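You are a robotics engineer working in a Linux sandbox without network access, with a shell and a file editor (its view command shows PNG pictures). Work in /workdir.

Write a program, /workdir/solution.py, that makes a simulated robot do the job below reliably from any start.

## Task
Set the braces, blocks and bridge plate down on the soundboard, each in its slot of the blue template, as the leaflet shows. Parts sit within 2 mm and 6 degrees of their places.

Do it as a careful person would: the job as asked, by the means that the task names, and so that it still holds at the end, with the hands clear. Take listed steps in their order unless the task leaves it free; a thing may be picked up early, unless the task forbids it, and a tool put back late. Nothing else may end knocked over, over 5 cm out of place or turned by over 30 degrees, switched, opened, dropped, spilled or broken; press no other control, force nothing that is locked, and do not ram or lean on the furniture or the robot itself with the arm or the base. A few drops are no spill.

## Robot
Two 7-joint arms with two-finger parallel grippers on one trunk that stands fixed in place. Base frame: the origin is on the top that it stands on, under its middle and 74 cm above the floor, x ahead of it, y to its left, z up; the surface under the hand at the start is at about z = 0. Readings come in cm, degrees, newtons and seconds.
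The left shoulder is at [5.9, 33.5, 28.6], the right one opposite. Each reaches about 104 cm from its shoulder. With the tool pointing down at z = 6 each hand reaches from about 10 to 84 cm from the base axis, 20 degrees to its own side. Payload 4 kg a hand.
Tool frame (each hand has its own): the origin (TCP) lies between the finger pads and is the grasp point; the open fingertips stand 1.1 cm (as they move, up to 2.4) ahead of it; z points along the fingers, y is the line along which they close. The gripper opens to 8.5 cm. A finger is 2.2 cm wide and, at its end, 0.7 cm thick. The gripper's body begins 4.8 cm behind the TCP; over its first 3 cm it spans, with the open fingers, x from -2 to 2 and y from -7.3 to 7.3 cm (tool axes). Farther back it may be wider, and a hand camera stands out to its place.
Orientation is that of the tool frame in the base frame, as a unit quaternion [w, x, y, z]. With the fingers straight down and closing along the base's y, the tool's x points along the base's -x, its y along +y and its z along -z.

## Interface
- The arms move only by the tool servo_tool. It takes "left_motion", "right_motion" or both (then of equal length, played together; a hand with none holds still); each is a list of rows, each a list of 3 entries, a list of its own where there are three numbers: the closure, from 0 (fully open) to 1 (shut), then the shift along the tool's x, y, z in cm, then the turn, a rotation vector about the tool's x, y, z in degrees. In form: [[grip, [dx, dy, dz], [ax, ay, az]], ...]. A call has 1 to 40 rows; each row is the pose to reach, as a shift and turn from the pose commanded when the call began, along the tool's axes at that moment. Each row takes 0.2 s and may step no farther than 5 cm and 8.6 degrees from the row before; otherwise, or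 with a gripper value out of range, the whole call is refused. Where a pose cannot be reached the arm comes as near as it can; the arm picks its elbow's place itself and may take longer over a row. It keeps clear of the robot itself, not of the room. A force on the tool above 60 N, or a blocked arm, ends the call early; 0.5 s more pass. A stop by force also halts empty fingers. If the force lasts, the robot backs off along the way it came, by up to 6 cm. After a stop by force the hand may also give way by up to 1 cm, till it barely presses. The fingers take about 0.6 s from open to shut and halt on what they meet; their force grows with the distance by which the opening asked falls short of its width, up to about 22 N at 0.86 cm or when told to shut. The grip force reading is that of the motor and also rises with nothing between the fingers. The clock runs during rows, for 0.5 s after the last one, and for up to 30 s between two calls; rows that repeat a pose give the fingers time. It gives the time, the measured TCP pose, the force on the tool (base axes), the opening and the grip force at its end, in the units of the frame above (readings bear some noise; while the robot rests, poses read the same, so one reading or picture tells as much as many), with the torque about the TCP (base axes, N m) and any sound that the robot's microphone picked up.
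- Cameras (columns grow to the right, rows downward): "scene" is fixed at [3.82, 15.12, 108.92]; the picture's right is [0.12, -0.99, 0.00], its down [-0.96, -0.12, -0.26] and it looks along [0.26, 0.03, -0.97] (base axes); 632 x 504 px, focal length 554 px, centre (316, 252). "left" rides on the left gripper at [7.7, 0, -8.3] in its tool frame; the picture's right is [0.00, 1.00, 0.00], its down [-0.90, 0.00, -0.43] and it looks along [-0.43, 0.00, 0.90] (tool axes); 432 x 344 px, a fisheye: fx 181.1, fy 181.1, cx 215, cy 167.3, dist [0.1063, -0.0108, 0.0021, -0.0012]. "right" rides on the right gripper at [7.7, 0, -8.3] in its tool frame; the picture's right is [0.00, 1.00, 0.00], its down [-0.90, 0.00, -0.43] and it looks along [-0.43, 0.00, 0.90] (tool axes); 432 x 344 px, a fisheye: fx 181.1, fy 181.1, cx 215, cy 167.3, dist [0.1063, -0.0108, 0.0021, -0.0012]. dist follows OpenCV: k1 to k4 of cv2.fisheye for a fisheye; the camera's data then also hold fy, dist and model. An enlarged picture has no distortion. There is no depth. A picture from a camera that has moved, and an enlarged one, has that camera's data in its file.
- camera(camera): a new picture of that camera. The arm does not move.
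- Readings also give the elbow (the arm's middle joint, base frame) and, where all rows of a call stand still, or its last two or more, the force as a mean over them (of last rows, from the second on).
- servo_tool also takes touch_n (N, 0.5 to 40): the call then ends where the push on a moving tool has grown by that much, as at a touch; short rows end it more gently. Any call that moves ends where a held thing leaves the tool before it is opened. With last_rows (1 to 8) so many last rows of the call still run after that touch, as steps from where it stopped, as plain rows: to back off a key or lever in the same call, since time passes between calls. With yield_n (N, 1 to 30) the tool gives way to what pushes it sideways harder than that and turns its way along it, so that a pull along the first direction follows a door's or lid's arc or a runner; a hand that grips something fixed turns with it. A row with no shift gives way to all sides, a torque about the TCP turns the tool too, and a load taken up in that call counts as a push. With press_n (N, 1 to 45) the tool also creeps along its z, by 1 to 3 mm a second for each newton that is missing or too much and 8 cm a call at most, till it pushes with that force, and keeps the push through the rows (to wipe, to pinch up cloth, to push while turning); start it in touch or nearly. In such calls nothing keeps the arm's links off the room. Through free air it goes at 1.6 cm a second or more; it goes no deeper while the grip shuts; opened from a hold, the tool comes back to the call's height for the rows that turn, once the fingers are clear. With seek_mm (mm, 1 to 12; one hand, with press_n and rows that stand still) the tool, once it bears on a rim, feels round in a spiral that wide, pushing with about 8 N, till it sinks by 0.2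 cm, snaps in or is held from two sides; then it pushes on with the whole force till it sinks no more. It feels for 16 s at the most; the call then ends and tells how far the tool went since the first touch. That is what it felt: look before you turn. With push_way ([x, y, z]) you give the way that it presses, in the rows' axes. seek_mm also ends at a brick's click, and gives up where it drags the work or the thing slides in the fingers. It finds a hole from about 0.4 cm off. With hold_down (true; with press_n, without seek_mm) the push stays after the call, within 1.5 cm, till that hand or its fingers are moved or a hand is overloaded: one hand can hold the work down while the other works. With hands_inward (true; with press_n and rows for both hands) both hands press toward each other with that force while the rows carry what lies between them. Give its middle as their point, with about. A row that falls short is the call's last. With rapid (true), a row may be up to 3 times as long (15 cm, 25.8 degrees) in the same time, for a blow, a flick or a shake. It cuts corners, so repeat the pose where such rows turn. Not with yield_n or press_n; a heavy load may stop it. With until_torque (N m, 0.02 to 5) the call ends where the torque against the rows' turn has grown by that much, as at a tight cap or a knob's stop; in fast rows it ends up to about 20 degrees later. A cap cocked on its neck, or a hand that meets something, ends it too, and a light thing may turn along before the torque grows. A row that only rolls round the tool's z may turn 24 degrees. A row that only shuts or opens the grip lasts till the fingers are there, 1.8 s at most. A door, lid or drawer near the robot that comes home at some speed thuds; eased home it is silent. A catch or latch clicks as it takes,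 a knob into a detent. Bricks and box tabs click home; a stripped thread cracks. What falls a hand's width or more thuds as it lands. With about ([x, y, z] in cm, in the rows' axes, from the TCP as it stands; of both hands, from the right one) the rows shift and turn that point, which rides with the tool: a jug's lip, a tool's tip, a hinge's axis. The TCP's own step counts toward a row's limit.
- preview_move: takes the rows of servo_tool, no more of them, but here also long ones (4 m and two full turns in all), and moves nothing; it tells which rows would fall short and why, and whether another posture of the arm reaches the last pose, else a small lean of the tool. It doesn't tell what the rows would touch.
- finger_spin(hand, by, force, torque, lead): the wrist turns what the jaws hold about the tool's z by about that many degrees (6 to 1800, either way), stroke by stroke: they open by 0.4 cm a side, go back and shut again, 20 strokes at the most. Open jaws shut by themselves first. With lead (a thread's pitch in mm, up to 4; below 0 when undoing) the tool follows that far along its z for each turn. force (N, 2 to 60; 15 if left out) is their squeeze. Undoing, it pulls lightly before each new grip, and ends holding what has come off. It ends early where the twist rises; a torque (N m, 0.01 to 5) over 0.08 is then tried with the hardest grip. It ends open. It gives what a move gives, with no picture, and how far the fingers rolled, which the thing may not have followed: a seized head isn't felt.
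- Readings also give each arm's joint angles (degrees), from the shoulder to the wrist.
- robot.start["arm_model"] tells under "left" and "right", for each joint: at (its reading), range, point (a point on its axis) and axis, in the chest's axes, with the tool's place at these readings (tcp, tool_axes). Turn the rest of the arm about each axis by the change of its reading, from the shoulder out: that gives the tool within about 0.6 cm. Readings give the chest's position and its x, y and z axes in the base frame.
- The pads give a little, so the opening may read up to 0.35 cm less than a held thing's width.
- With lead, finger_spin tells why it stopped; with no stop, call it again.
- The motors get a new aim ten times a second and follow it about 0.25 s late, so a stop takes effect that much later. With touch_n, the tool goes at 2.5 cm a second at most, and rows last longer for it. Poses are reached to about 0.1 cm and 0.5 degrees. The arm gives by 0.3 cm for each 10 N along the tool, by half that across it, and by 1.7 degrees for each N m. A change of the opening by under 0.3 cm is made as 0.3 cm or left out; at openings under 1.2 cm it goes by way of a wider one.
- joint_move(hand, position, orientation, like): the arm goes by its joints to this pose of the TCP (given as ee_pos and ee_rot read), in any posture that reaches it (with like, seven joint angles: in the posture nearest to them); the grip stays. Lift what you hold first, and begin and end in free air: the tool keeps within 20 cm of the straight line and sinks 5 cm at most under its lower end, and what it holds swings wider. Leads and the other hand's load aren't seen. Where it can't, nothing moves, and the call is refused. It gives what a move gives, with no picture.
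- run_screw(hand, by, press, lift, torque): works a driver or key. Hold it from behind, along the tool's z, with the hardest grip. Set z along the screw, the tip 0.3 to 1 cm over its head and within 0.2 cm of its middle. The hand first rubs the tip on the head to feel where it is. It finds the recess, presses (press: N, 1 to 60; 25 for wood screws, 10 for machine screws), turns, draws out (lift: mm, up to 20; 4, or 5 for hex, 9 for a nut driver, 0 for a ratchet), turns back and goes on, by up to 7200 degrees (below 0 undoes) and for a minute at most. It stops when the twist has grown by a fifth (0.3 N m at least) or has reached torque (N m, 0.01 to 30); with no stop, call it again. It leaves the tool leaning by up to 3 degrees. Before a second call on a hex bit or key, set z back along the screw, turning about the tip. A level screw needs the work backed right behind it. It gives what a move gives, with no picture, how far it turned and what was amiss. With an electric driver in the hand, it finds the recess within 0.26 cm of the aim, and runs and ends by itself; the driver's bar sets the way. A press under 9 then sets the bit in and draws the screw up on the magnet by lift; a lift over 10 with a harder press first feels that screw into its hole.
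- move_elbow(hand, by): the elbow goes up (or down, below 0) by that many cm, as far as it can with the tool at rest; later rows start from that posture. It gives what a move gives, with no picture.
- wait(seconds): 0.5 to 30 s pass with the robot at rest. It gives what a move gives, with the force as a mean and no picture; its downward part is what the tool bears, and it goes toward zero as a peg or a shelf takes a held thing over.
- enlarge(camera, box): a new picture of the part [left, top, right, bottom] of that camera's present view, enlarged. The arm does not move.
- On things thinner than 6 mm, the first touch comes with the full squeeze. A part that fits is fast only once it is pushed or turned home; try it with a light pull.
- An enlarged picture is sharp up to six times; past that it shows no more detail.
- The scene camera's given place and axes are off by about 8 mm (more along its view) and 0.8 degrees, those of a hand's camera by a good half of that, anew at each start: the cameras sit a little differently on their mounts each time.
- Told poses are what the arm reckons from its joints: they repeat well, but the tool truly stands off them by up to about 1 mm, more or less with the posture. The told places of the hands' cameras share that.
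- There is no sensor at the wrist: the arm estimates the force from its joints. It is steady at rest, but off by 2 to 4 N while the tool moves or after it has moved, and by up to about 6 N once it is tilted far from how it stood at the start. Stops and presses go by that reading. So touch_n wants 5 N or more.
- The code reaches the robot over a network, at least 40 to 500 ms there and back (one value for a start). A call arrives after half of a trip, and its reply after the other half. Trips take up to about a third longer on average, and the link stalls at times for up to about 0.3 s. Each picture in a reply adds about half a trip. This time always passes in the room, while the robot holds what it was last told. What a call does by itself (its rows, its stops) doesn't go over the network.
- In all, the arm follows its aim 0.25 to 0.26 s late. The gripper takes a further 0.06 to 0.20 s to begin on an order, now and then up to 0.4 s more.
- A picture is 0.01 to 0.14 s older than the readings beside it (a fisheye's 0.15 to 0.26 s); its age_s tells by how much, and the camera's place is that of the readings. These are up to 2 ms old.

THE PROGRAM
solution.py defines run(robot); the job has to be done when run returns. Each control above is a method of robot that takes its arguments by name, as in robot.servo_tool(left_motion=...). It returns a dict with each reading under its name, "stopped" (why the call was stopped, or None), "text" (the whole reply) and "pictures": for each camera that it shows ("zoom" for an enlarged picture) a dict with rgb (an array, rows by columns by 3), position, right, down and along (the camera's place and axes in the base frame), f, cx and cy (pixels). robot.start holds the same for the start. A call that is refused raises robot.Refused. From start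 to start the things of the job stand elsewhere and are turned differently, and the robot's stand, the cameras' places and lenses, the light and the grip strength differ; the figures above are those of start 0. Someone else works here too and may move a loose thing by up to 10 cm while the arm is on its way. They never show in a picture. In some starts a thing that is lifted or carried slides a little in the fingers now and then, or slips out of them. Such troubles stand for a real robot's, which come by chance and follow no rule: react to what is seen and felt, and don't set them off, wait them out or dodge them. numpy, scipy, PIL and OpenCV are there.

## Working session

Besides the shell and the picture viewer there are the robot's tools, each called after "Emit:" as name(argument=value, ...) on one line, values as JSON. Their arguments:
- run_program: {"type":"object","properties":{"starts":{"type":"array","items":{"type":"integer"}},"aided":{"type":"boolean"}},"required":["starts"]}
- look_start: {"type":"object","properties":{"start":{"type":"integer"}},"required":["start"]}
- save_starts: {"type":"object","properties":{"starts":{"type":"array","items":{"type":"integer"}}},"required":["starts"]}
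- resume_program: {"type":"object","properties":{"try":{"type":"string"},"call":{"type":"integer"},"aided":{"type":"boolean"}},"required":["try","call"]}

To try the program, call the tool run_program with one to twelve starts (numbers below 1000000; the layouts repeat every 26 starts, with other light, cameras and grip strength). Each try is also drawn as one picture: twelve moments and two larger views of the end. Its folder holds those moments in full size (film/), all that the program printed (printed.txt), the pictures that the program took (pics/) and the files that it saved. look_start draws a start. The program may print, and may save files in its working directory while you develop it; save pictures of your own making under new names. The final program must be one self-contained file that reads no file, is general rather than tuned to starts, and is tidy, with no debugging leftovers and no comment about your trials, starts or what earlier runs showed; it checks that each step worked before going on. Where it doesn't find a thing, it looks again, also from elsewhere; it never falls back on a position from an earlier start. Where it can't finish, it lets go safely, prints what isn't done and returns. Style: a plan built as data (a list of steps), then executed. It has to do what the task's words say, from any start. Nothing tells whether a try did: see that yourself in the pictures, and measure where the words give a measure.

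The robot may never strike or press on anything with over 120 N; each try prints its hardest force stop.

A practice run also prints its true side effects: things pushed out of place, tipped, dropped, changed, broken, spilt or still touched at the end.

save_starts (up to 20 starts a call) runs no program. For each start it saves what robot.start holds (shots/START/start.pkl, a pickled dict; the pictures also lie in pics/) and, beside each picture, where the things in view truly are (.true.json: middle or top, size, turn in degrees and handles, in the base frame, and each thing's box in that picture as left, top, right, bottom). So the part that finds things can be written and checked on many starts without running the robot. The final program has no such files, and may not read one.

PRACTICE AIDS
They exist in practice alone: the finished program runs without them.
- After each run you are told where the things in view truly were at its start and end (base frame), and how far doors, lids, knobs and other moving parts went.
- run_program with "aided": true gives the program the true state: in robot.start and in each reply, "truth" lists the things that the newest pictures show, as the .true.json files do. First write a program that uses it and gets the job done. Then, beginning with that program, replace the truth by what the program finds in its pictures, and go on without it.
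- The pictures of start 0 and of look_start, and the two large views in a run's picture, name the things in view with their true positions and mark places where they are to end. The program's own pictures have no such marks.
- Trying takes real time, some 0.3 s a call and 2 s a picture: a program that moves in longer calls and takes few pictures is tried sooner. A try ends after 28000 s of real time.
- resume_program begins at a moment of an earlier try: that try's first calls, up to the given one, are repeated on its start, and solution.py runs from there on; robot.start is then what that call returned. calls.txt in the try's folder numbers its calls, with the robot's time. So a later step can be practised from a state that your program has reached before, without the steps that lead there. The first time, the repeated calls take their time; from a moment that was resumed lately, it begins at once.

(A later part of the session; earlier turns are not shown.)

View /tmp/a.png

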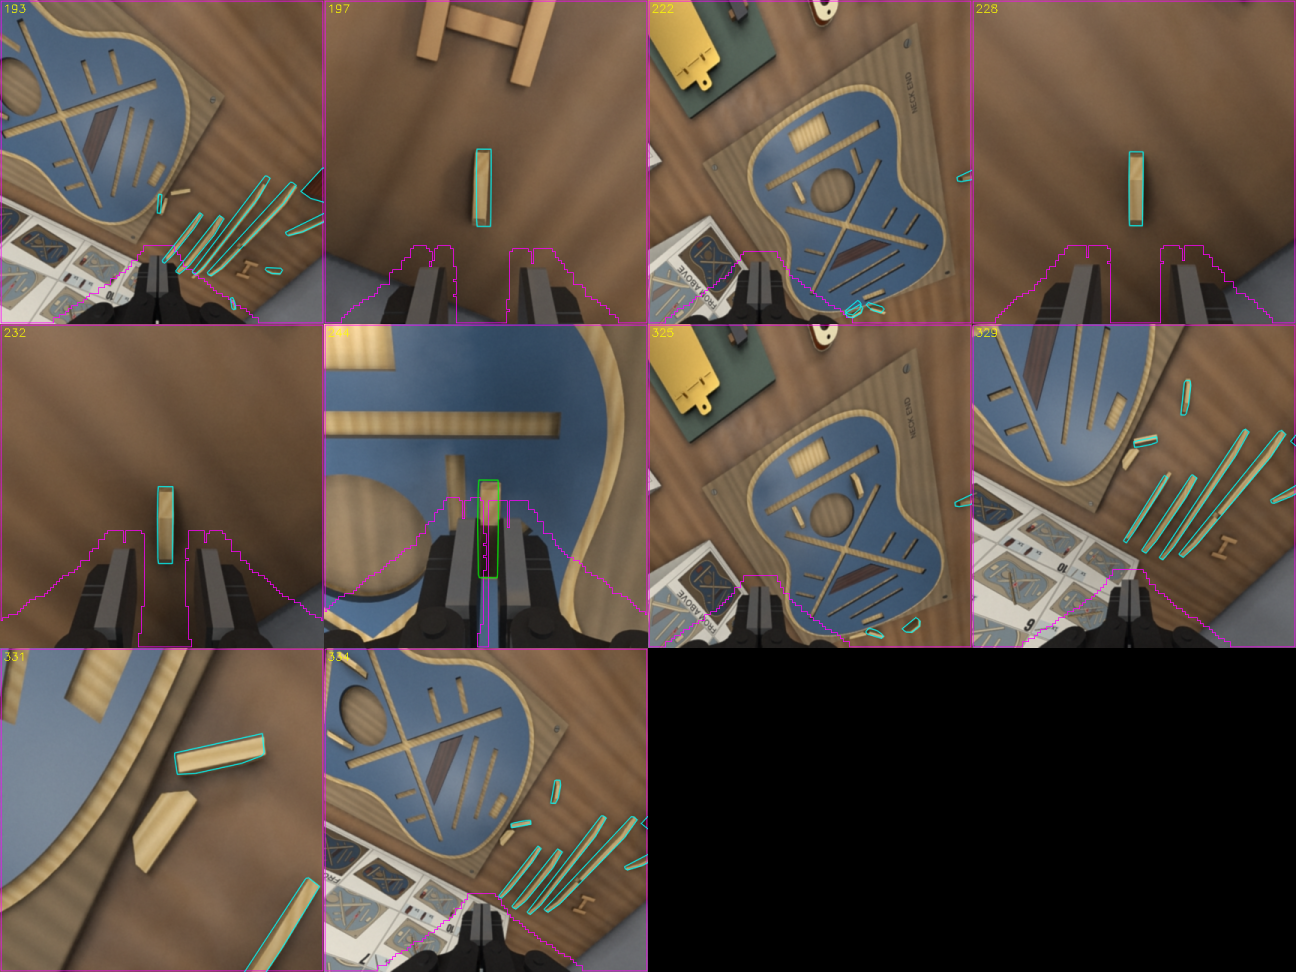

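```bash
cd /workdir; wc -l src/*; ls dev; cat dev/devbuild.sh dev/build.sh; cat src/10_* src/20_*
```

```text
   125 src/10_geometry.py
   211 src/20_model.py
   144 src/30_arm.py
   236 src/40_vision.py
   254 src/45_parts.py
   179 src/50_room.py
   146 src/60_hand.py
   258 src/70_grasp.py
   279 src/80_worker.py
   416 src/90_job.py
  2248 total
__pycache__
ba.py
bench.py
boards.pkl
build.sh
devbuild.sh
ed.py
ins.py
kin.py
l.sh
lg.py
logs.py
mont.py
offline.py
outline.py
outline2.py
ov.py
rect.py
s.sh
side.py
survey_run.py
t_flip.py
t_note.py
t_patch.py
t_plan.py
t_rec.py
t_seat.py
t_seat2.py
t_seat3.py
t_stray.py
top.py
tr.py
truth.pkl
v.sh
wrap.py
cd /workdir; cat src/[0-9]*.py dev/wrap.py $@ > solution.py; python3 -c "import solution"
cd /workdir; cat src/[0-9]*.py > solution.py
"""Braces a guitar soundboard: every part goes into its slot of the blue template.

Lengths are in cm, angles in degrees; a pose is a 4 x 4 matrix in the base frame.
The hand cameras are calibrated on the template, the parts are found by colour and
measured by their edges, and each one is lined up with its slot as the camera sees both.
"""
import contextlib
import copy
import functools
import itertools
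from collections import Counter
from dataclasses import dataclass, replace

import cv2
import numpy as np
from scipy.interpolate import CubicSpline
from scipy.spatial.distance import cdist
from scipy.spatial.transform import Rotation


# ---------------------------------------------------------------- geometry

def rot(turn):
    """The rotation matrix of a rotation vector."""
    return cv2.Rodrigues(np.radians(np.asarray(turn, float)))[0]


def turn_of(matrix):
    """The rotation vector of a rotation matrix or a pose."""
    return Rotation.from_matrix(matrix[:3, :3]).as_rotvec(degrees=True)


def pose(shift=(0, 0, 0), turn=(0, 0, 0)):
    out = np.eye(4)
    out[:3, :3], out[:3, 3] = rot(turn), shift
    return out


def flat(x, y, z, yaw):
    return pose((x, y, z), (0, 0, yaw))


def from_axes(origin, axes):
    out = np.eye(4)
    out[:3, :3], out[:3, 3] = Rotation.from_matrix(np.transpose(axes)).as_matrix(), origin
    return out


def inv(frame):
    out = np.eye(4)
    out[:3, :3], out[:3, 3] = frame[:3, :3].T, -frame[:3, 3] @ frame[:3, :3]
    return out


def move(frame, points):
    return np.asarray(points) @ frame[:3, :3].T + frame[:3, 3]


def local(frame, points):
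    return (np.asarray(points) - frame[:3, 3]) @ frame[:3, :3]


def shifted(frame, shift):
    return pose(shift) @ frame


def raised(frame, by):
    return shifted(frame, (0, 0, by))


def between(a, b, share):
    """The pose that far along the straight way from a to b."""
    step = inv(a) @ b
    return a @ pose(step[:3, 3] * share, turn_of(step) * share)


def heading(vector):
    return np.degrees(np.arctan2(vector[1], vector[0]))


def wrap(angle, period=360):
    return (angle + period / 2) % period - period / 2


def unit(vectors):
    return vectors / np.maximum(np.linalg.norm(vectors, axis=-1, keepdims=True), 1e-9)


def gap_between(a, b):
    """How far two poses are apart: distance and angle."""
    return np.linalg.norm(a[:3, 3] - b[:3, 3]), np.linalg.norm(turn_of(inv(a) @ b))


def tangents(loop):
    return unit(np.roll(loop, -1, axis=0) - np.roll(loop, 1, axis=0))


def along_sides(polygon, spacing, margin):
    """Points on the sides of a closed polygon, clear of its corners, and the sides' directions."""
    points, ways = [], []
    for a, b in zip(polygon, np.roll(polygon, -1, axis=0)):
        length = np.linalg.norm(b - a)
        if length > 2 * margin:
            runs = np.linspace(margin, length - margin, max(3, int(length / spacing)))
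            points += [a + unit(b - a) * run for run in runs]
            ways += [unit(b - a)] * len(runs)
    return np.array(points), np.array(ways)


def robust_fit(errors, start, spread, scale, rounds=4):
    """Gauss-Newton on errors(x), with outliers weighed down and a prior of `spread` about zero."""
    x = np.array(start, float)
    first = errors(x)
    slopes = np.array([(errors(x + 1e-4 * step) - first) / 1e-4 for step in np.eye(len(x))]).T
    prior = np.diag(1 / np.square(spread))
    for _ in range(rounds):
        miss = errors(x)
        weight = 1 / (scale ** 2 + miss ** 2)
        x -= np.linalg.solve(slopes.T @ (slopes * weight[:, None]) + prior,
                             slopes.T @ (weight * miss) + prior @ x)
    return x


POINTING_DOWN = pose(turn=(0, 180, 0))
HALF_TURN = pose(turn=(0, 0, 180))


# ---------------------------------------------------------------- the parts and the template

BOARD_TOP = 1.2
TEMPLATE_TOP = 1.85
SLOT_DEPTH = 0.4
SLOT_PLAY = 0.05
NOTCH_X = 2.26
REST_SIZE = (4.4, 3.2, 0.8)


@dataclass(eq=False)
class Shape:
    """A kind of part. Its frame lies in the middle of the underside, with x along it and z up."""
    name: str
    corners: np.ndarray      # the first four go round the underside
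    pale: bool               # spruce, or else a dark wood
    tip_height: float        # where the fingertips take it, over the underside
    reversible: bool = True  # fits its slot either way round
    notch_z: float = 0       # the height of the middle of its notch, which lies at NOTCH_X

    def size(self):
        return np.ptp(self.corners, axis=0)

    def edge_points(self):
        return np.vstack([along_sides(ring, 1.0, 0)[0] for ring in (self.corners[:4], self.corners[-4:])])


def rectangle(length, width, z):
    return np.array([(x * length / 2, y * width / 2, z) for x, y in ((-1, -1), (1, -1), (1, 1), (-1, 1))])


def cuboid(length, width, height):
    return np.vstack([rectangle(length, width, 0), rectangle(length, width, height)])


def brace(name, length, width, height, notch_z=0):
    ridge = rectangle(length - 2 * min(0.22 * length, 3.5), width, height)
    return Shape(name, np.vstack([cuboid(length, width, 0.6), ridge]), True, 0.6, not notch_z, notch_z)


PLATE = Shape("bridge plate", np.array([(x, y, z) for z in (0, 0.5) for x, y in
                                        ((-2.8, -1.2), (2.8, -1.2), (5.2, 1.2), (-5.2, 1.2))]),
              pale=False, tip_height=0.12, reversible=False)
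SHORT_BRACE = brace("short brace", 3.4, 0.6, 1.3)
WIDE_BRACE = brace("wide cross brace", 23.8, 0.9, 1.5, notch_z=1.1)
SLIM_BRACE = brace("slim cross brace", 23.8, 0.7, 1.5, notch_z=0.35)
LONG_TONE_BAR = brace("long tone bar", 13.26, 0.6, 1.4)
SHORT_TONE_BAR = brace("short tone bar", 10.0, 0.6, 1.4)
TRANSVERSE_BAR = brace("transverse bar", 15.6, 0.9, 1.7)
TAIL_BLOCK = Shape("tail block", cuboid(3.8, 1.4, 5), pale=False, tip_height=2.2)
NECK_BLOCK = Shape("neck block", cuboid(4.6, 2.6, 5), pale=False, tip_height=2.2)


@dataclass(eq=False)
class Step:
    """A part and its slot. The template's frame lies on top at the crossing, x toward the neck."""
    shape: Shape
    x: float
    y: float
    yaw: float

    @property
    def seat(self):
        return flat(self.x, self.y, -SLOT_DEPTH, self.yaw)

    @property
    def rim(self):
        corners = self.shape.corners[:4]
        ahead, behind = (unit(np.roll(corners, by, axis=0) - corners) for by in (-1, 1))
        outward = -(ahead + behind) / np.cross(ahead, behind)[:, 2:]
        return move(raised(self.seat, SLOT_DEPTH), corners + SLOT_PLAY * outward)


# In the order of the leaflet.
PLAN = [
    Step(PLATE, -5.407, 0, 90),
    Step(SHORT_BRACE, 8.06, 4.16, 0),
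    Step(SHORT_BRACE, 8.06, -4.16, 0),
    Step(SHORT_BRACE, -2.024, 5.99, 45),
    Step(SHORT_BRACE, -4.726, 8.694, 45),
    Step(SHORT_BRACE, -2.024, -5.99, -45),
    Step(SHORT_BRACE, -4.726, -8.694, -45),
    Step(WIDE_BRACE, -1.6, -1.6, 45),
    Step(SLIM_BRACE, -1.6, 1.6, -45),
    Step(LONG_TONE_BAR, -9.71, 0.5, 101.31),
    Step(SHORT_TONE_BAR, -12.51, -1.3, 101.53),
    Step(TRANSVERSE_BAR, 10.915, 0, 90),
    Step(TAIL_BLOCK, -15.815, 0, 90),
    Step(NECK_BLOCK, 14.12, 0, 90),
]

BOARD_CORNERS = cuboid(37, 28, BOARD_TOP) - (0.5, 0, TEMPLATE_TOP)
HALF_OUTLINE = [(16.3, 0), (16.04, 4.18), (14.13, 8.11), (9.36, 9.51), (3.91, 8.44), (-0.29, 9.32),
                (-3.97, 11.41), (-7.17, 12.47), (-10.8, 12.33), (-14.56, 10.15), (-16.89, 5.51), (-17.51, 0)]


def template_outline():
    """Clockwise, so that the blue lies to the right of it, as of the slots' rims."""
    knots = [(x, -y, 0) for x, y in HALF_OUTLINE] + [(x, y, 0) for x, y in HALF_OUTLINE[-2::-1]]
    curve = CubicSpline(np.linspace(0, 1, len(knots)), knots, bc_type="periodic")
    return curve(np.linspace(0, 1, 480, endpoint=False))


OUTLINE = template_outline()
SOUNDHOLE = np.array([move(flat(5.91, 0, 0, angle), (3.1, 0, 0)) for angle in range(0, 360, 8)])


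def template_edges():
    """Points on the edges of the blue, and the edges' directions."""
    runs = [along_sides(step.rim, 0.22, 0.18) for step in PLAN]
    runs += [(curve, tangents(curve)) for curve in (OUTLINE, SOUNDHOLE)]
    points, ways = (np.vstack(column) for column in zip(*runs))
    off_crossing = np.linalg.norm(points, axis=1) > 0.9
    return points[off_crossing], ways[off_crossing]


TEMPLATE_EDGES = template_edges()


class Area:
    """A level surface at the height `top`, drawn from polygons in the template's frame."""

    def __init__(self, top, filled, cleared=()):
        outside = np.ones((801, 801), np.uint8)
        for polygons, value in (([filled], 0), (cleared, 1)):
            for polygon in polygons:
                cv2.fillPoly(outside, [(polygon[:, :2] * 20 + 400).round().astype(np.int32)], value)
        self.top, self.distances = top, cv2.distanceTransform(outside, cv2.DIST_L2, 5) / 20

    def distance(self, points):
        """How far the points are from it, seen from above."""
        mapped = points[..., :2].clip(-20, 20)
        columns, rows = np.moveaxis((mapped * 20 + 400).round().astype(int), -1, 0)
        return self.distances[rows, columns] + abs(points[..., :2] - mapped).max(axis=-1)

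    def under(self, points):
        return self.distance(points) == 0


BLUE = Area(TEMPLATE_TOP, OUTLINE, [SOUNDHOLE] + [step.rim for step in PLAN])
TEMPLATE = Area(TEMPLATE_TOP, OUTLINE, [SOUNDHOLE])
SOUNDBOARD = Area(TEMPLATE_TOP - SLOT_DEPTH, OUTLINE + np.cross((0, 0, 0.8), tangents(OUTLINE)), [SOUNDHOLE])
BOARD = Area(BOARD_TOP, BOARD_CORNERS[:4])
LAYERS = (BOARD, SOUNDBOARD, TEMPLATE)


@dataclass(eq=False)
class Stance:
    """A way in which a shape can lie on a level surface."""
    shape: Shape
    frame: np.ndarray  # of the part, over the middle of the face that it lies on
    falls: int         # quarter turns away from standing

    @property
    def standing(self):
        return not self.falls

    @property
    def righted(self):
        """The stance that is a quarter turn nearer to standing."""
        return stances_of(self.shape)[max(0, self.falls - 1)]

    def size(self):
        return np.ptp(move(self.frame, self.shape.corners), axis=0)


@functools.cache
def stances_of(shape):
    """Standing, on its side, and then a brace upside down or a block on its edge."""
    length, width, height = shape.size
    ways = [(pose(), 0), (pose((0, height / 2, width / 2), (90, 0, 0)), 1),
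            (pose((0, 0, height), (180, 0, 0)), 2) if shape.pale else (pose((-height / 2, 0, length / 2), (0, 90, 0)), 1)]
    return [Stance(shape, *way) for way in ways[:1 if shape is PLATE else 3]]


def standing(shape):
    return stances_of(shape)[0]


@dataclass(eq=False)
class Part:
    stance: Stance
    foot: np.ndarray            # the middle of the face that it lies on
    facing_known: bool = False  # of a cross brace: its notch has been seen
    tumbled: bool = False       # it may have fallen, so its stance is not taken for granted

    @property
    def unclear(self):
        """Whether it has to be seen from the side before it goes into a slot."""
        return self.shape.pale and self.tumbled or self.shape.notch_z > 0 and not self.facing_known

    @property
    def shape(self):
        return self.stance.shape

    @property
    def frame(self):
        return self.foot @ self.stance.frame

    @property
    def corners(self):
        return move(self.frame, self.shape.corners)

    @property
    def middle(self):
        return move(self.foot, (0, 0, self.stance.size[2] / 2))
```

```bash
cd /workdir; cat src/30_* src/40_*
```

```text
# ---------------------------------------------------------------- the robot's shape

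FULL_OPENING = 8.5
PAD_WIDTH = 2.2
LENS = np.array((7.7, 0, -8.3))
LENS_AXIS = np.array((-0.43, 0, 0.9))
ELBOW_ROOM = 8  # so far the elbow may wander from where it is meant to be
PARKING = np.array((0, -20, 0, 75, 0, 90, 0.0))  # high over its own foot, out of the other arm's way


def tip_reach(opening):
    """How far the fingertips stand ahead of the TCP: they swing on a parallel linkage."""
    return np.sqrt(5.715 ** 2 - (opening / 2 - 0.49) ** 2) - 3.265


def beads(a, b, radius, spacing=None):
    """Spheres (x, y, z, radius) along a line."""
    count = int(np.linalg.norm(np.subtract(b, a)) / (spacing or radius * 0.7)) + 2
    return np.c_[np.linspace(a, b, count), np.full(count, radius)]


def as_spheres(points):
    points = np.reshape(points, (-1, 3))
    return np.c_[points, np.zeros(len(points))]


def placed(frames, spheres):
    """The spheres, riding on one pose or on each of many."""
    centres = spheres[:, :3] @ np.swapaxes(frames[..., :3, :3], -1, -2) + frames[..., None, :3, 3]
    return np.concatenate([centres, np.broadcast_to(spheres[:, 3:], centres[..., :1].shape)], axis=-1)


def lowest(spheres):
    return (spheres[:, 2] - spheres[:, 3]).min()


@functools.cache
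def hand_shape(opening):
    """Spheres that fill the gripper and its cameras, in the tool frame."""
    half, tip = opening / 2, tip_reach(opening)
    swing = np.arcsin(3.76 / 5.715) - np.arcsin((half - 0.49) / 5.715) - np.radians(6.8)
    knuckle = (3.06 + 3.17 * np.cos(swing), -8.35 + 3.17 * np.sin(swing))
    joint = (half + 2.55, tip - 5.1)
    finger = [beads((-1.05, half + out, tip - up), (1.05, half + out, tip - up), 0.05, 0.6)
              for up in (0.05, 0.6, 1.2, 1.8) for out in (0.05, 0.68 + 0.3 * up)]
    for x in (-0.6, 0.6):
        finger += [beads((x, half + 0.8, tip - 2.6), (x, *joint), 0.8, 0.8),
                   beads((x, *joint), (x, *knuckle), 0.85, 0.8),
                   beads((x, *knuckle), (x, 3.06, -8.35), 0.8, 1.2),
                   beads((2 * x, half + 0.8, tip - 3.6), (2 * x, 1.3, -7.7), 0.8, 1.5)]
    finger = np.vstack(finger)
    return np.vstack([finger, finger * (1, -1, 1, 1),
                      beads((0, -1.8, -6.8), (0, 1.8, -6.8), 2.0),
                      beads((0, 0, -10.5), (0, 0, -17), 4.0),
                      beads((5.3, -2.8, -15.1), (5.3, 2.8, -15.1), 2.1),
                      beads((4.0, 0, -11.5), (7.0, 0, -10.5), 1.2),
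                      [(8.7, 0, -10, 2.3)]])


def loaded_hand(opening, shape, held):
    """The spheres of the gripper, and points along the edges of the part that it holds at the pose `held`."""
    return np.vstack([hand_shape(round(opening, 1)), as_spheres(move(held, shape.edge_points))])


HAND_ROUGHLY = np.array([(0, 0, -1, 4.5), (0, -4, -6, 4), (0, 4, -6, 4), (2, 0, -14, 6.5), (8, 0, -10, 3)])
CAMERA_POST = np.vstack([beads((0, 0, 0), (0, 0, 8), 5.2, 2), beads((0, 0, 12), (-22, 0, 100), 3.0, 3),
                         beads((-10, -1.5, 12), (6.6, -1.5, 12), 1.8, 2), beads((-10, 1.5, 12), (6.6, 1.5, 12), 1.8, 2)])


class Chain:
    """The joints of one arm."""

    def __init__(self, model, chest):
        self.zero = np.array(model["at"], float)
        self.points = move(chest, model["point"])
        self.axes = unit(np.array(model["axis"]) @ chest[:3, :3].T)
        self.tool = chest @ from_axes(model["tcp"], model["tool_axes"])
        self.range = np.array(model["range"], float)
        self.handy_range = (np.maximum(self.range[:, 0] + 3, (-180, -45, -120, 30, -120, -20, -180)),
                            self.range[:, 1] - 3)
        self.shoulder = np.r_[self.points[0, :2], self.points[1, 2]]
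        self.upper, self.fore = (np.linalg.norm(self.points[a] - self.points[a + 2]) for a in (1, 3))
        self.hand = np.linalg.norm(self.tool[:3, 3] - self.points[5])
        foot = self.shoulder * (1, 1, 0)
        self.column = np.vstack([beads(foot, foot + (0, 0, 17), 4.8, 1.7),
                                 beads(foot - (1.5, 0, 0), foot - (1.5, 0, -9), 4.2, 3),
                                 beads(foot + (0, 0, 21), self.shoulder, 6.0)])

    def forward(self, angles):
        """The tool's pose, and a point and the axis of each joint; for one posture or many."""
        turns = np.subtract(angles, self.zero)[..., None] * self.axes
        links = np.zeros(turns.shape[:-1] + (4, 4))
        links[..., :3, :3] = Rotation.from_rotvec(turns.reshape(-1, 3), True).as_matrix().reshape(turns.shape + (3,))
        links[..., :3, 3] = self.points - (links[..., :3, :3] @ self.points[..., None])[..., 0]
        links[..., 3, 3] = 1
        for joint in range(1, 7):
            links[..., joint, :, :] = links[..., joint - 1, :, :] @ links[..., joint, :, :]
        points = (links[..., :3, :3] @ self.points[..., None])[..., 0] + links[..., :3, 3]
        return links[..., 6, :, :] @ self.tool, points, (links[..., :3, :3] @ self.axes[..., None])[..., 0]

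    def slack(self, angles):
        """The least distance of a joint from the end of its range."""
        return min((angles - self.range[:, 0]).min(), (self.range[:, 1] - angles).min())

    def follow(self, goal, angles):
        """The posture next to `angles`, with the same swivel, that puts the tool at `goal`; or None."""
        angles, free = np.array(angles, float), [0, 1, 3, 4, 5, 6]
        for _ in range(15):
            tool, points, axes = self.forward(angles)
            miss = np.r_[goal[:3, 3] - tool[:3, 3], np.radians(turn_of(goal @ inv(tool))) * 30]
            if np.linalg.norm(miss) < 0.03:
                return angles
            slopes = np.c_[np.cross(axes, tool[:3, 3] - points), axes * 30].T[:, free]
            step = np.degrees(slopes.T @ np.linalg.solve(slopes @ slopes.T + np.eye(6), miss))
            angles[free] += step * min(1, 30 / abs(step).max())
        return None

    def posture(self, goal, swivel=0):
        """An elbow-up posture for `goal`, well within the joints' ranges; or None."""
        reach = goal[:3, 3] - self.hand * goal[:3, 2] - self.shoulder
        span = np.linalg.norm(reach)
        cosine = (span ** 2 - self.upper ** 2 - self.fore ** 2) / (2 * self.upper * self.fore)
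        if not np.cos(np.radians(self.range[3, 1] - 2)) < cosine < 0.96:
            return None
        bend = np.degrees(np.arccos(cosine))
        lift = np.degrees(np.arcsin(reach[2] / span) + np.arccos(
            (span ** 2 + self.upper ** 2 - self.fore ** 2) / (2 * span * self.upper)))
        angles = np.array([heading(reach) * self.axes[0, 2], 90 - lift, swivel, bend, 0, 90 + lift - bend, 0])
        tool, _, axes = self.forward(angles)
        angles[6] = heading((inv(tool) @ goal)[:2, 0]) * np.sign(axes[6] @ tool[:3, 2])
        angles = self.follow(goal, angles)
        return None if angles is None or self.slack(wrap(angles)) < 3 else wrap(angles)

    def body(self, angles, riding):
        """Spheres of the upper arm, forearm and wrist, and of what rides on the tool, for each posture."""
        tools, points, _ = self.forward(np.atleast_2d(angles))
        links = []
        for a, b, shares, radius in ((1, 3, np.linspace(0.5, 1, 5), 6.3), (3, 5, np.linspace(0, 1, 8), 5.0),
                                     (5, 6, np.linspace(0, 1, 7), 4.3)):
            centres = points[:, a, None] + shares[:, None] * (points[:, b] - points[:, a])[:, None]
            links.append(np.dstack([centres, np.full(centres.shape[:2], radius)]))
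        return np.concatenate(links + [placed(tools, riding)], axis=1)


# ---------------------------------------------------------------- pictures

TABLE_COLOUR = np.float32((1.27, 1, 0.75))


class Camera:
    """How a camera truly sits against its told pose, and its colour cast."""

    def __init__(self, picture):
        self.offset = np.eye(4)
        rgb = cv2.blur(picture["rgb"], (5, 5)).reshape(-1, 3).astype(np.float32)
        red, green, blue = rgb.T
        wood = rgb[(red > 60) & (red < 245) & (red > 1.35 * blue) & (red > 1.15 * green)]
        cast = np.median(wood / wood[:, 1:2], axis=0) if len(wood) > 200 else TABLE_COLOUR
        self.gains = TABLE_COLOUR / cast


class View:
    """A hand's picture, with its colour cast taken out."""

    def __init__(self, picture, camera, tool):
        self.picture, self.camera, self.tool = picture, camera, tool
        self.told = from_axes(move(tool, LENS), [picture["right"], picture["down"], picture["along"]])
        self.rgb = cv2.GaussianBlur(picture["rgb"] * camera.gains, (0, 0), 0.6)
        self.hidden = None  # the mask of what the robot hides

    @property
    def eye(self):
        return self.told @ self.camera.offset

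    def pixels(self, rays):
        """Where points in the camera's frame show."""
        lens = self.picture
        if lens.get("model") == "fisheye":
            side = np.linalg.norm(rays[..., :2], axis=-1, keepdims=True) + 1e-9
            angle = np.arctan2(side, rays[..., 2:])
            offsets = rays[..., :2] / side * angle * np.polyval([*lens["dist"][::-1], 1], angle ** 2)
        else:
            offsets = rays[..., :2] / np.maximum(rays[..., 2:], 1e-3)
        return offsets * lens["f"] + (lens["cx"], lens["cy"])

    def project(self, points):
        return self.pixels(local(self.eye, points))

    def rays(self, pixels):
        """The directions in which an enlarged picture's pixels look."""
        offsets = (pixels - (self.picture["cx"], self.picture["cy"])) / self.picture["f"]
        return unit(offsets @ self.eye[:3, :2].T + self.eye[:3, 2])

    def on_plane(self, pixels, z):
        rays = self.rays(pixels)
        return self.eye[:3, 3] + rays * ((z - self.eye[2, 3]) / np.minimum(rays[..., 2:], -0.05))

    def grain(self, point):
        """The size of a pixel at that point."""
        return np.maximum(local(self.eye, point)[..., 2], 1) / self.picture["f"]

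    def span(self, length):
        """How many pixels that length takes up on the table, in the middle of an enlarged picture."""
        return length / self.grain(self.on_plane(np.divide(self.rgb.shape[1::-1], 2), 1))

    def outline(self, corners):
        """The outline of a convex solid, clockwise in the picture."""
        return cv2.convexHull(self.project(corners).astype(np.float32))[:, 0]

    def cover(self, solids):
        """The mask of convex solids, each given by its corners."""
        mask = np.zeros(self.rgb.shape[:2], np.uint8)
        for corners in solids:
            if local(self.eye, corners)[:, 2].max() > 1:
                cv2.fillConvexPoly(mask, (self.outline(corners).clip(-1e5, 1e5) * 8).astype(np.int32), 1, shift=3)
        return mask

    def behind(self, spheres):
        """The mask of what spheres hide."""
        height, width = self.rgb.shape[:2]
        rays = self.rays(np.dstack(np.meshgrid(np.arange(1.5, width, 4), np.arange(1.5, height, 4))))
        centres, radii = spheres[:, :3] - self.eye[:3, 3], spheres[:, 3] + 0.15
        grazing = (centres ** 2).sum(axis=1) - radii ** 2
        hit = (rays @ centres[grazing > 1].T > np.sqrt(grazing[grazing > 1])).any(axis=-1)
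        return cv2.resize(cv2.dilate(hit.astype(np.uint8), None), (width, height), interpolation=cv2.INTER_NEAREST)

    def spared(self, mask, points):
        """Which points show outside the mask."""
        pixels = self.project(points)
        columns, rows = np.moveaxis(pixels.round().clip(0, np.subtract(mask.shape[::-1], 1)).astype(int), -1, 0)
        return self.holds(pixels) & (mask[rows, columns] == 0)

    def sees_well(self, point, slant=48):
        """Whether the camera is near enough to a point, and steeply enough over it, to measure a part there."""
        way = self.eye[:3, 3] - point
        return np.linalg.norm(way) < min(45, way[2] / np.cos(np.radians(slant)))

    def holds(self, pixels):
        return ((pixels > 1) & (pixels < np.subtract(self.rgb.shape[1::-1], 2))).all(axis=-1)

    def colours(self, pixels):
        """The colours at a 2D array of pixels; black outside the picture."""
        return cv2.remap(self.rgb, pixels.clip(-9, 9999).astype(np.float32), None, cv2.INTER_LINEAR)


def is_blue(rgb):
    return (rgb[..., 2] > 1.08 * rgb[..., 0] + 3) & (rgb[..., 1] > rgb[..., 0])


def is_wood(rgb):
    return rgb[..., 0] > 1.25 * rgb[..., 2] + 6


def blueness(rgb):
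    """About zero on all woods."""
    return rgb[..., 2] - 0.62 * rgb[..., 0]


def paleness(rgb):
    """Zero on the table, also in shade or glare; above on spruce, below on the dark woods."""
    return rgb @ np.float32((-0.47, 1, -0.54)) / (rgb.mean(axis=-1) + 10)


def greenness(rgb):
    """Lower on the blocks than on anything round them."""
    return (rgb[..., 1] - rgb[..., 0]) / (rgb[..., 1] + rgb[..., 0] + 10)


def floor_grid(cell, z=0.0):
    """Points on a level plane over all of the table that can be reached; x by rows, y by columns."""
    x, y = np.meshgrid(np.arange(-25, 95, cell), np.arange(-75, 110, cell), indexing="ij")
    return np.dstack([x, y, np.full_like(x, z)])


@dataclass
class Edges:
    """Points of a model, and where across its edges a view shows them."""
    view: View
    points: np.ndarray
    pixels: np.ndarray
    normals: np.ndarray  # in cm a pixel

    def errors(self, frame, eye):
        return ((self.view.pixels(local(eye, move(frame, self.points))) - self.pixels) * self.normals).sum(axis=1)


def trace(view, frame, points, ways, reach, tone, accept):
    """Looks for edges within `reach`: the tone steps up to the right of their ways.

    accept(inner, outer) judges the colours on both sides.
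    """
    if not len(points):
        return Edges(view, points, points[:, :2], points[:, :2])
    pixels, scale = view.project(move(frame, points)), 1 / view.grain(move(frame, points))
    along = unit(view.project(move(frame, points + 0.01 * ways)) - pixels)
    across = along[:, ::-1] * (-1, 1)
    steps = np.linspace(-1, 1, 33)
    spans = np.maximum(reach * scale, 3.5)
    lines = pixels[:, None] + (across * spans[:, None])[:, None] * steps[:, None]
    colours = np.mean([view.colours(lines + along[:, None] * side) for side in (-1, 0, 1)], axis=0)
    tones = tone(colours)
    rise = tones - (tones[:, :5].mean(axis=1) + tones[:, -5:].mean(axis=1))[:, None] / 2
    last = np.minimum(32 - np.argmax(rise[:, ::-1] < 0, axis=1), 31)
    low, high = (rise[np.arange(len(rise)), last + by] for by in (0, 1))
    found = steps[last] - low / np.maximum(high - low, 1e-6) / 16
    good = (view.holds(lines).all(axis=1) & (abs(found) < 0.75)
            & accept(colours[:, :5].mean(axis=1), colours[:, -5:].mean(axis=1)))
    return Edges(view, points[good], (pixels + across * (found * spans)[:, None])[good],
                 (across / scale[:, None])[good])


def wood_on_blue(inner, outer):
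    return is_blue(outer) & ((blueness(inner) < 0.3 * blueness(outer)) | (inner[..., 0] > inner[..., 2] + 10))


def block_on_anything(inner, outer):
    return greenness(inner) < np.minimum(-0.13, greenness(outer) - 0.04)


def grown(mask, by):
    return cv2.dilate(mask, None, iterations=by)


# ---------------------------------------------------------------- seeing the template

def spot_template(views):
    """The template's rough pose, from the pattern of blue and wood; None where no view shows it."""
    cell, half = 0.4, 56
    grid = floor_grid(cell, TEMPLATE_TOP)
    pattern = np.zeros((2 * half + 1, 2 * half + 1), np.float32)
    cells = [(curve[:, 1::-1] / cell + half).round().astype(np.int32)
             for curve in [OUTLINE * 1.1, OUTLINE, SOUNDHOLE] + [step.rim for step in PLAN]]
    for index, polygon in enumerate(cells):
        cv2.fillPoly(pattern, [polygon], 1 if index == 1 else -2)
    pattern /= abs(pattern).sum()
    best = 0.3, None
    for view in views:
        colours = view.colours(view.project(grid))
        seen = is_blue(colours).astype(np.float32) - is_wood(colours)
        for yaw in range(0, 360, 3):
            turned = cv2.warpAffine(pattern, cv2.getRotationMatrix2D((half, half), yaw, 1), pattern.shape)
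            _, score, _, (column, row) = cv2.minMaxLoc(cv2.matchTemplate(seen, turned, cv2.TM_CCORR))
            if score > best[0]:
                best = score, flat(*grid[row + half, column + half], yaw)
    return best[1]


def trace_template(view, template, reach, hidden):
    points, ways = TEMPLATE_EDGES
    free = view.spared(hidden, move(template, points))
    return trace(view, template, points[free], ways[free], reach, blueness, wood_on_blue)


def calibrate(views, template, solids):
    """Fits the camera's offset and the template's pose to views from several sides.

    Returns that pose, or None where the views do not agree.
    """
    camera = views[0].camera
    spread = np.r_[[0.4] * 3, [0.5] * 3, 2, 2, 4, ([0.04] * 3 + [0.08] * 3) * len(views)]
    x = np.zeros(len(spread))

    def frames(x):
        return [pose(own[:3]) @ template @ flat(x[6], x[7], 0, x[8]) @ pose(turn=own[3:])
                for own in x[9:].reshape(-1, 6)]

    def errors(x):
        return np.concatenate([edges.errors(frame, edges.view.told @ pose(x[:3], x[3:6]))
                               for edges, frame in zip(traced, frames(x))])

    for reach in (1.2, 0.8, 0.5, 0.3, 0.25):
        camera.offset = pose(x[:3], x[3:6])
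        traced = [trace_template(view, frame, reach, grown(view.hidden | view.cover(solids), 4))
                  for view, frame in zip(views, frames(x))]
        x = robust_fit(errors, x, spread, reach / 10)
    camera.offset = pose(x[:3], x[3:6])
    agree = np.median(abs(errors(x))) < 0.03 and min(len(edges.points) for edges in traced) > 80
    return template @ flat(x[6], x[7], 0, x[8]) if agree else None
```

```bash
cd /workdir; cat src/45_*
```

```text
# ---------------------------------------------------------------- seeing the loose parts

STANCES = [stance for shape in dict.fromkeys(step.shape for step in PLAN) for stance in stances_of(shape)]
NUDGES = np.array(list(itertools.product(np.linspace(-1.4, 1.4, 15), np.linspace(-1.4, 1.4, 15), [0])))


@dataclass(eq=False)
class Patch:
    """Pixels of pale or of dark wood in a view."""
    view: View
    pale: bool
    mask: np.ndarray
    free: np.ndarray   # where nothing is in front
    clear: np.ndarray  # where, besides, such wood stands out from its ground

    def __post_init__(self):
        self.mask = self.mask & self.clear

    def pixels(self):
        return np.argwhere(self.mask)[:, ::-1]

    def border(self):
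        return grown(1 - self.mask, 1) & self.mask

    def rim(self):
        """The pixels of its border where it is seen to end."""
        return np.argwhere(self.border & ~grown(1 - self.clear, 2))[:, ::-1]

    def without(self, mask):
        return replace(self, free=self.free & (1 - mask), clear=self.clear & (1 - mask))

    def pieces(self, bridging):
        """Its connected pieces; gaps of twice `bridging` pixels, and narrow strips out of sight, do not part them."""
        across = int(np.clip(self.view.span(0.3), 4, 12)) * bridging
        joined = grown(self.mask, bridging) | (grown(self.mask, across) & (1 - self.clear))
        labels = cv2.connectedComponents(joined)[1] * self.mask
        return [replace(self, mask=np.uint8(labels == label))
                for label in np.flatnonzero(np.bincount(labels.ravel()) > 20) if label]

    def at(self, part):
        """The pieces of it that overlap the part."""
        labels = cv2.connectedComponents(self.mask)[1]
        met = labels[(self.view.cover([part.corners]) & self.mask) > 0]
        return replace(self, mask=np.uint8(np.isin(labels, np.unique(met))))

    def shown(self, part):
        """The share of the part's outline that could show."""
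        area = cv2.contourArea(self.view.outline(part.corners))
        return cv2.countNonZero(self.view.cover([part.corners]) & self.clear) / max(area, 1)

    def takes_in(self, part):
        """Whether most of the part is in sight, and a little beyond both of its ends."""
        runs = np.linspace(-1, 1, 21) * (part.stance.size[0] / 2 + 0.7 * self.pale)
        free = self.view.spared(1 - self.free, part.middle + np.outer(runs, part.foot[:3, 0]))
        return free[0] and free[-1] and free.mean() > 0.6

    def overlap(self, part):
        """The share that the patch and the part's outline have in common."""
        model = self.view.cover([part.corners]) & self.clear
        return cv2.countNonZero(model & self.mask) / max(cv2.countNonZero(model | self.mask), 1)

    def match(self, part):
        """The overlap, less a toll on the widest gap between the outlines, which tells slender parts apart."""
        if not self.pale:
            return self.overlap(part) - (0.07 if part.shape is PLATE else 0.14)
        model = self.view.cover([part.corners]) & self.clear
        gaps = [cv2.distanceTransform(1 - a, cv2.DIST_L2, 3)[b > 0]
                for a, b in ((model, self.mask), (self.mask, model))]
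        gap = np.sort(np.r_[(*gaps, np.zeros(12))])[-12]  # a few stray pixels do not count
        return self.overlap(part) - 0.7 * max(0, gap - 1.5) * self.view.grain(part.middle)

    def slid(self, part):
        """The part, slid and turned on the level till its outline lies on the patch's."""
        def foot(x):
            middle = part.middle * (1, 1, 0)
            return flat(*(middle + (x[0], x[1], 0)), x[2]) @ shifted(part.foot, -middle)

        def errors(x):
            polygon = self.view.outline(move(foot(x), corners))
            normals = unit(np.roll(polygon, -1, axis=0) - polygon)[:, ::-1] * (1, -1)
            return (rim @ normals.T - (polygon * normals).sum(axis=1)).max(axis=1)

        rim, corners, x = self.rim[::len(self.rim) // 300 + 1], local(part.foot, part.corners), np.zeros(3)
        for scale in (4, 2, 1, 1):
            x = robust_fit(errors, x, (2, 2, 20), scale, rounds=2)
        return replace(part, foot=foot(x))

    def fitted(self, part, rested):
        """The part where it explains the patch, resting on what lies under it there."""
        for _ in range(2):
            part = self.slid(part)
            resting, sight = rested(part), self.view.eye[:3, 3] - part.middle
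            rise = resting.middle[2] - part.middle[2]
            if abs(rise) < 0.05:
                return resting
            part = replace(resting, foot=shifted(resting.foot, sight * (1, 1, 0) * rise / sight[2]))
        return self.slid(part)

    def nestled(self, part):
        """The part, nudged to where it covers most of the patch and least of what shows bare."""
        model = np.argwhere(self.view.cover([part.corners]))[:, ::-1]
        if not len(model):
            return part
        shifts = self.view.project(part.middle + NUDGES) - self.view.project(part.middle)
        pixels = np.float32(model[::len(model) // 100 + 1] + shifts[:, None])
        wood, clear = (cv2.remap(mask, pixels, None, cv2.INTER_NEAREST).mean(axis=1) for mask in (self.mask, self.clear))
        return replace(part, foot=shifted(part.foot, NUDGES[np.argmax(3 * wood - 2 * clear)]))

    def refitted(self, part, rested):
        """The part as it was, or in another stance or turn if all of it shows and that explains the patch clearly better."""
        kept = self.fitted(part, rested)
        fits = [self.fitted(guess, rested) for stance in stances_of(part.shape) for guess in self.guesses(stance, rested)]
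        return max([kept] + list(filter(self.takes_in, fits)),
                   key=lambda fit: self.match(fit) + 0.05 * (fit is kept) - 0.07 * (fit.stance.falls > 1 > part.stance.falls))

    def guesses(self, stance, rested):
        """The likeliest ways in which a shape in that stance could make the patch."""
        length, spots = stance.size.max(), self.view.on_plane(self.pixels[::3], stance.size[2] / 2)
        ground = rested(Part(standing(SHORT_BRACE), pose(spots.mean(axis=0)))).foot[2, 3]
        spots = self.view.on_plane(self.pixels[::3], ground + stance.size[2] / 2)[:, :2]
        axes = np.linalg.eigh(np.cov(spots.T))[1]
        runs = spots @ axes
        middle = axes @ (runs.min(axis=0) + runs.max(axis=0)) / 2
        partial = length < 6 and len(self.rim) < 0.85 * self.border.sum()
        if not (0.4 if partial else 0.7) * length < np.ptp(runs[:, 1]) < 1.15 * length + (1 if self.pale else 3):
            return []
        turns = range(0, 360 if self.pale else 180, 15) if partial or length < 6 and not self.pale else (0, 180)
        parts = [Part(stance, flat(*middle, ground, heading(axes[:, 1]) + turn)) for turn in turns]
        return sorted(map(self.nestled, parts) if partial else parts, key=self.overlap)[-2 - partial:]

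    def recognised(self, rested, missing):
        """The part that explains the patch; or None. Those of the `missing` lengths need not show as fully."""
        def merit(part):
            sought = part.shape.size[0] in missing
            shown, needed = self.shown(part), 0.2 if sought and self.pale and part.foot[2, 3] > 1 else 0.75
            if shown < needed or not self.takes_in(part):
                return 0
            return self.match(part) - 0.05 * part.stance.falls * (shown > 0.75) - 0.04 * (not sought)

        cut_off = grown(self.view.hidden, 1)[self.border > 0].mean()
        if len(self.rim) < 12 or cut_off > (0.25 if self.pale else 0.1):
            return None
        parts = [self.fitted(guess, rested) for stance in STANCES if stance.shape.pale == self.pale
                 for guess in self.guesses(stance, rested)]
        best = max(parts, key=merit, default=None)
        if best is None or merit(best) < 0.68:
            return None
        plausible = best.stance.standing or best.foot[2, 3] > 1 or self.view.sees_well(best.middle, slant=28)
        return best if plausible else None


def woods(view, template):
    """All the pale and all the dark wood that a view shows, apart from the table's and the board's own."""
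    free, pixels = 1 - view.hidden, np.dstack(np.meshgrid(*map(np.arange, view.rgb.shape[1::-1])))
    low, floor, top = (local(template, view.on_plane(pixels, layer.top)) for layer in LAYERS)
    blue = BLUE.under(top) | BLUE.under(floor)
    spruce = grown(np.uint8((SOUNDBOARD.under(floor) | SOUNDBOARD.under(low)) & ~blue), 2)
    board = grown(view.cover([move(template, BOARD_CORNERS)]), 2) > 0
    tone = cv2.GaussianBlur(paleness(view.rgb), (0, 0), 0.5)
    plain = is_wood(view.rgb) & (free > spruce)
    table_tone, board_tone = (np.median(np.r_[tone[zone & plain & (abs(tone - usual) < 0.025)], [usual] * 3000])
                              for zone, usual in ((~board, 0), (board, 0.032)))
    limit = np.where(blue, 0.01, np.where(board, board_tone + 0.019, table_tone + 0.027))
    red, _, bluish = np.moveaxis(view.rgb, -1, 0)
    glow = tone * (view.rgb.mean(axis=-1) + 10)
    halo = glow < 0.22 * grown(glow, 2)  # of bright spruce, blurred into the shade beside it
    pale = tidied((tone > limit) & (red > 1.1 * bluish + 1) & ~halo, 1)
    dark = tidied((tone < table_tone - 0.028) & (red > 1.02 * bluish), int(np.clip(view.span(0.2), 1, 8)))
    return Patch(view, True, pale, free, free & (1 - spruce)), Patch(view, False, dark, free, free)


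def tidied(mask, closing):
    """The mask without specks, and with gaps of twice `closing` pixels filled."""
    return cv2.morphologyEx(cv2.medianBlur(np.uint8(mask), 3), cv2.MORPH_CLOSE, None, iterations=closing)


def notch_evidence(view, part):
    """How much more of the table than of spruce shows where the part should have its notch."""
    _, width, height = part.shape.size
    near = np.sign(local(part.frame, view.eye[:3, 3])[1]) * width / 2
    y, z = (near, 0.3) if part.shape.notch_z < height / 2 else (-near, 1.25)
    runs = np.linspace(-0.5, 0.5, 11)[:, None] + np.linspace(-0.2, 0.2, 5)
    tones = [paleness(view.colours(view.project(move(part.frame, np.dstack(
        [x + runs, np.full_like(runs, y), np.full_like(runs, z)])))).mean(axis=1)).min() for x in (NOTCH_X, -NOTCH_X)]
    return tones[1] - tones[0]


# ---------------------------------------------------------------- seeing a part over the template

def silhouette(view, frame, corners, spacing=0.12):
    """Points of a convex solid on its outline in the view, and the outline's directions there."""
    order = cv2.convexHull(view.project(move(frame, corners)).astype(np.float32), returnPoints=False)[:, 0]
    return along_sides(corners[order[::-1]], spacing, 0.1)


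def fit_template(view, template, solids):
    """The template's pose as this view shows it; or None."""
    x, hidden = np.zeros(4), grown(view.hidden | view.cover(solids), 5)
    for reach in (0.4, 0.25):
        edges = trace_template(view, template @ flat(*x), reach, hidden)
        if len(edges.points) < 30:
            return None
        x = robust_fit(lambda x: edges.errors(template @ flat(*x), view.eye), x, (0.3, 0.3, 0.05, 0.4), 0.03)
    return template @ flat(*x)


def fit_held(view, frame, shape):
    """The pose of a part that the fingers hold by its sides, as it shows against the blue; or None."""
    def slipped(x):
        return frame @ flat(x[0], x[1], 0, x[2])

    def errors(x):
        return edges.errors(slipped(x), view.eye)

    x = np.zeros(3)
    for reach in (0.6, 0.35, 0.2):
        edges = trace(view, slipped(x), *silhouette(view, slipped(x), shape.corners), reach, blueness, wood_on_blue)
        if len(edges.points) < 4:
            return None
        x = robust_fit(errors, x, (0.5, 0.05, 0.5), reach / 7)
    beyond_end = np.sign(local(frame, view.eye[:3, 3])[0]) * (shape.size[0] / 2 + 0.4)
    end_in_view = view.holds(view.project(move(frame, (beyond_end, 0, 0.5))))
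    fitting, on_end = abs(errors(x)) < 0.04, abs(errors(x + (1, 0, 0)) - errors(x)) > 0.25
    found = fitting.mean() > 0.5 and abs(x[0]) < 0.45 and (not end_in_view or (fitting & on_end).sum() > 1)
    return slipped(x) if found else None


def ground_behind(eye, points):
    """Where the lines of sight through the points meet the template; all in its frame."""
    return eye + (points - eye) * (eye[2] / (eye[2] - points[:, 2:]))


def shows_seated(view, template, step, others):
    """Whether a view from the side shows the part's upper outline where it belongs; None if it cannot tell."""
    seat, eye = template @ step.seat, local(template, view.eye[:3, 3])
    points, ways = silhouette(view, seat, np.vstack([local(step.seat, step.rim), step.shape.corners[4:]]))
    chosen = (points[:, 2] > SLOT_DEPTH + 0.05) & view.spared(grown(view.hidden, 6), move(seat, points))
    if step.shape in (TAIL_BLOCK, NECK_BLOCK):
        chosen &= abs(ways[:, 0]) > 0.7
        tolerance, colours = 0.11, (greenness, block_on_anything)
    else:
        behind = ground_behind(eye, move(step.seat, points))
        chosen &= (BLUE.under(behind) & BLUE.under(behind + 0.45 * unit((behind - eye) * (1, 1, 0)))
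                   & view.spared(grown(view.cover(others), 6), move(seat, points)))
        tolerance, colours = 0.09, (blueness, wood_on_blue)
    if chosen.sum() < 8:
        return None
    miss = abs(trace(view, seat, points[chosen], ways[chosen], 0.25, *colours).errors(seat, view.eye))
    return (miss < tolerance + 0.5 * view.grain(seat[:3, 3])).sum() > 0.65 * chosen.sum()
```

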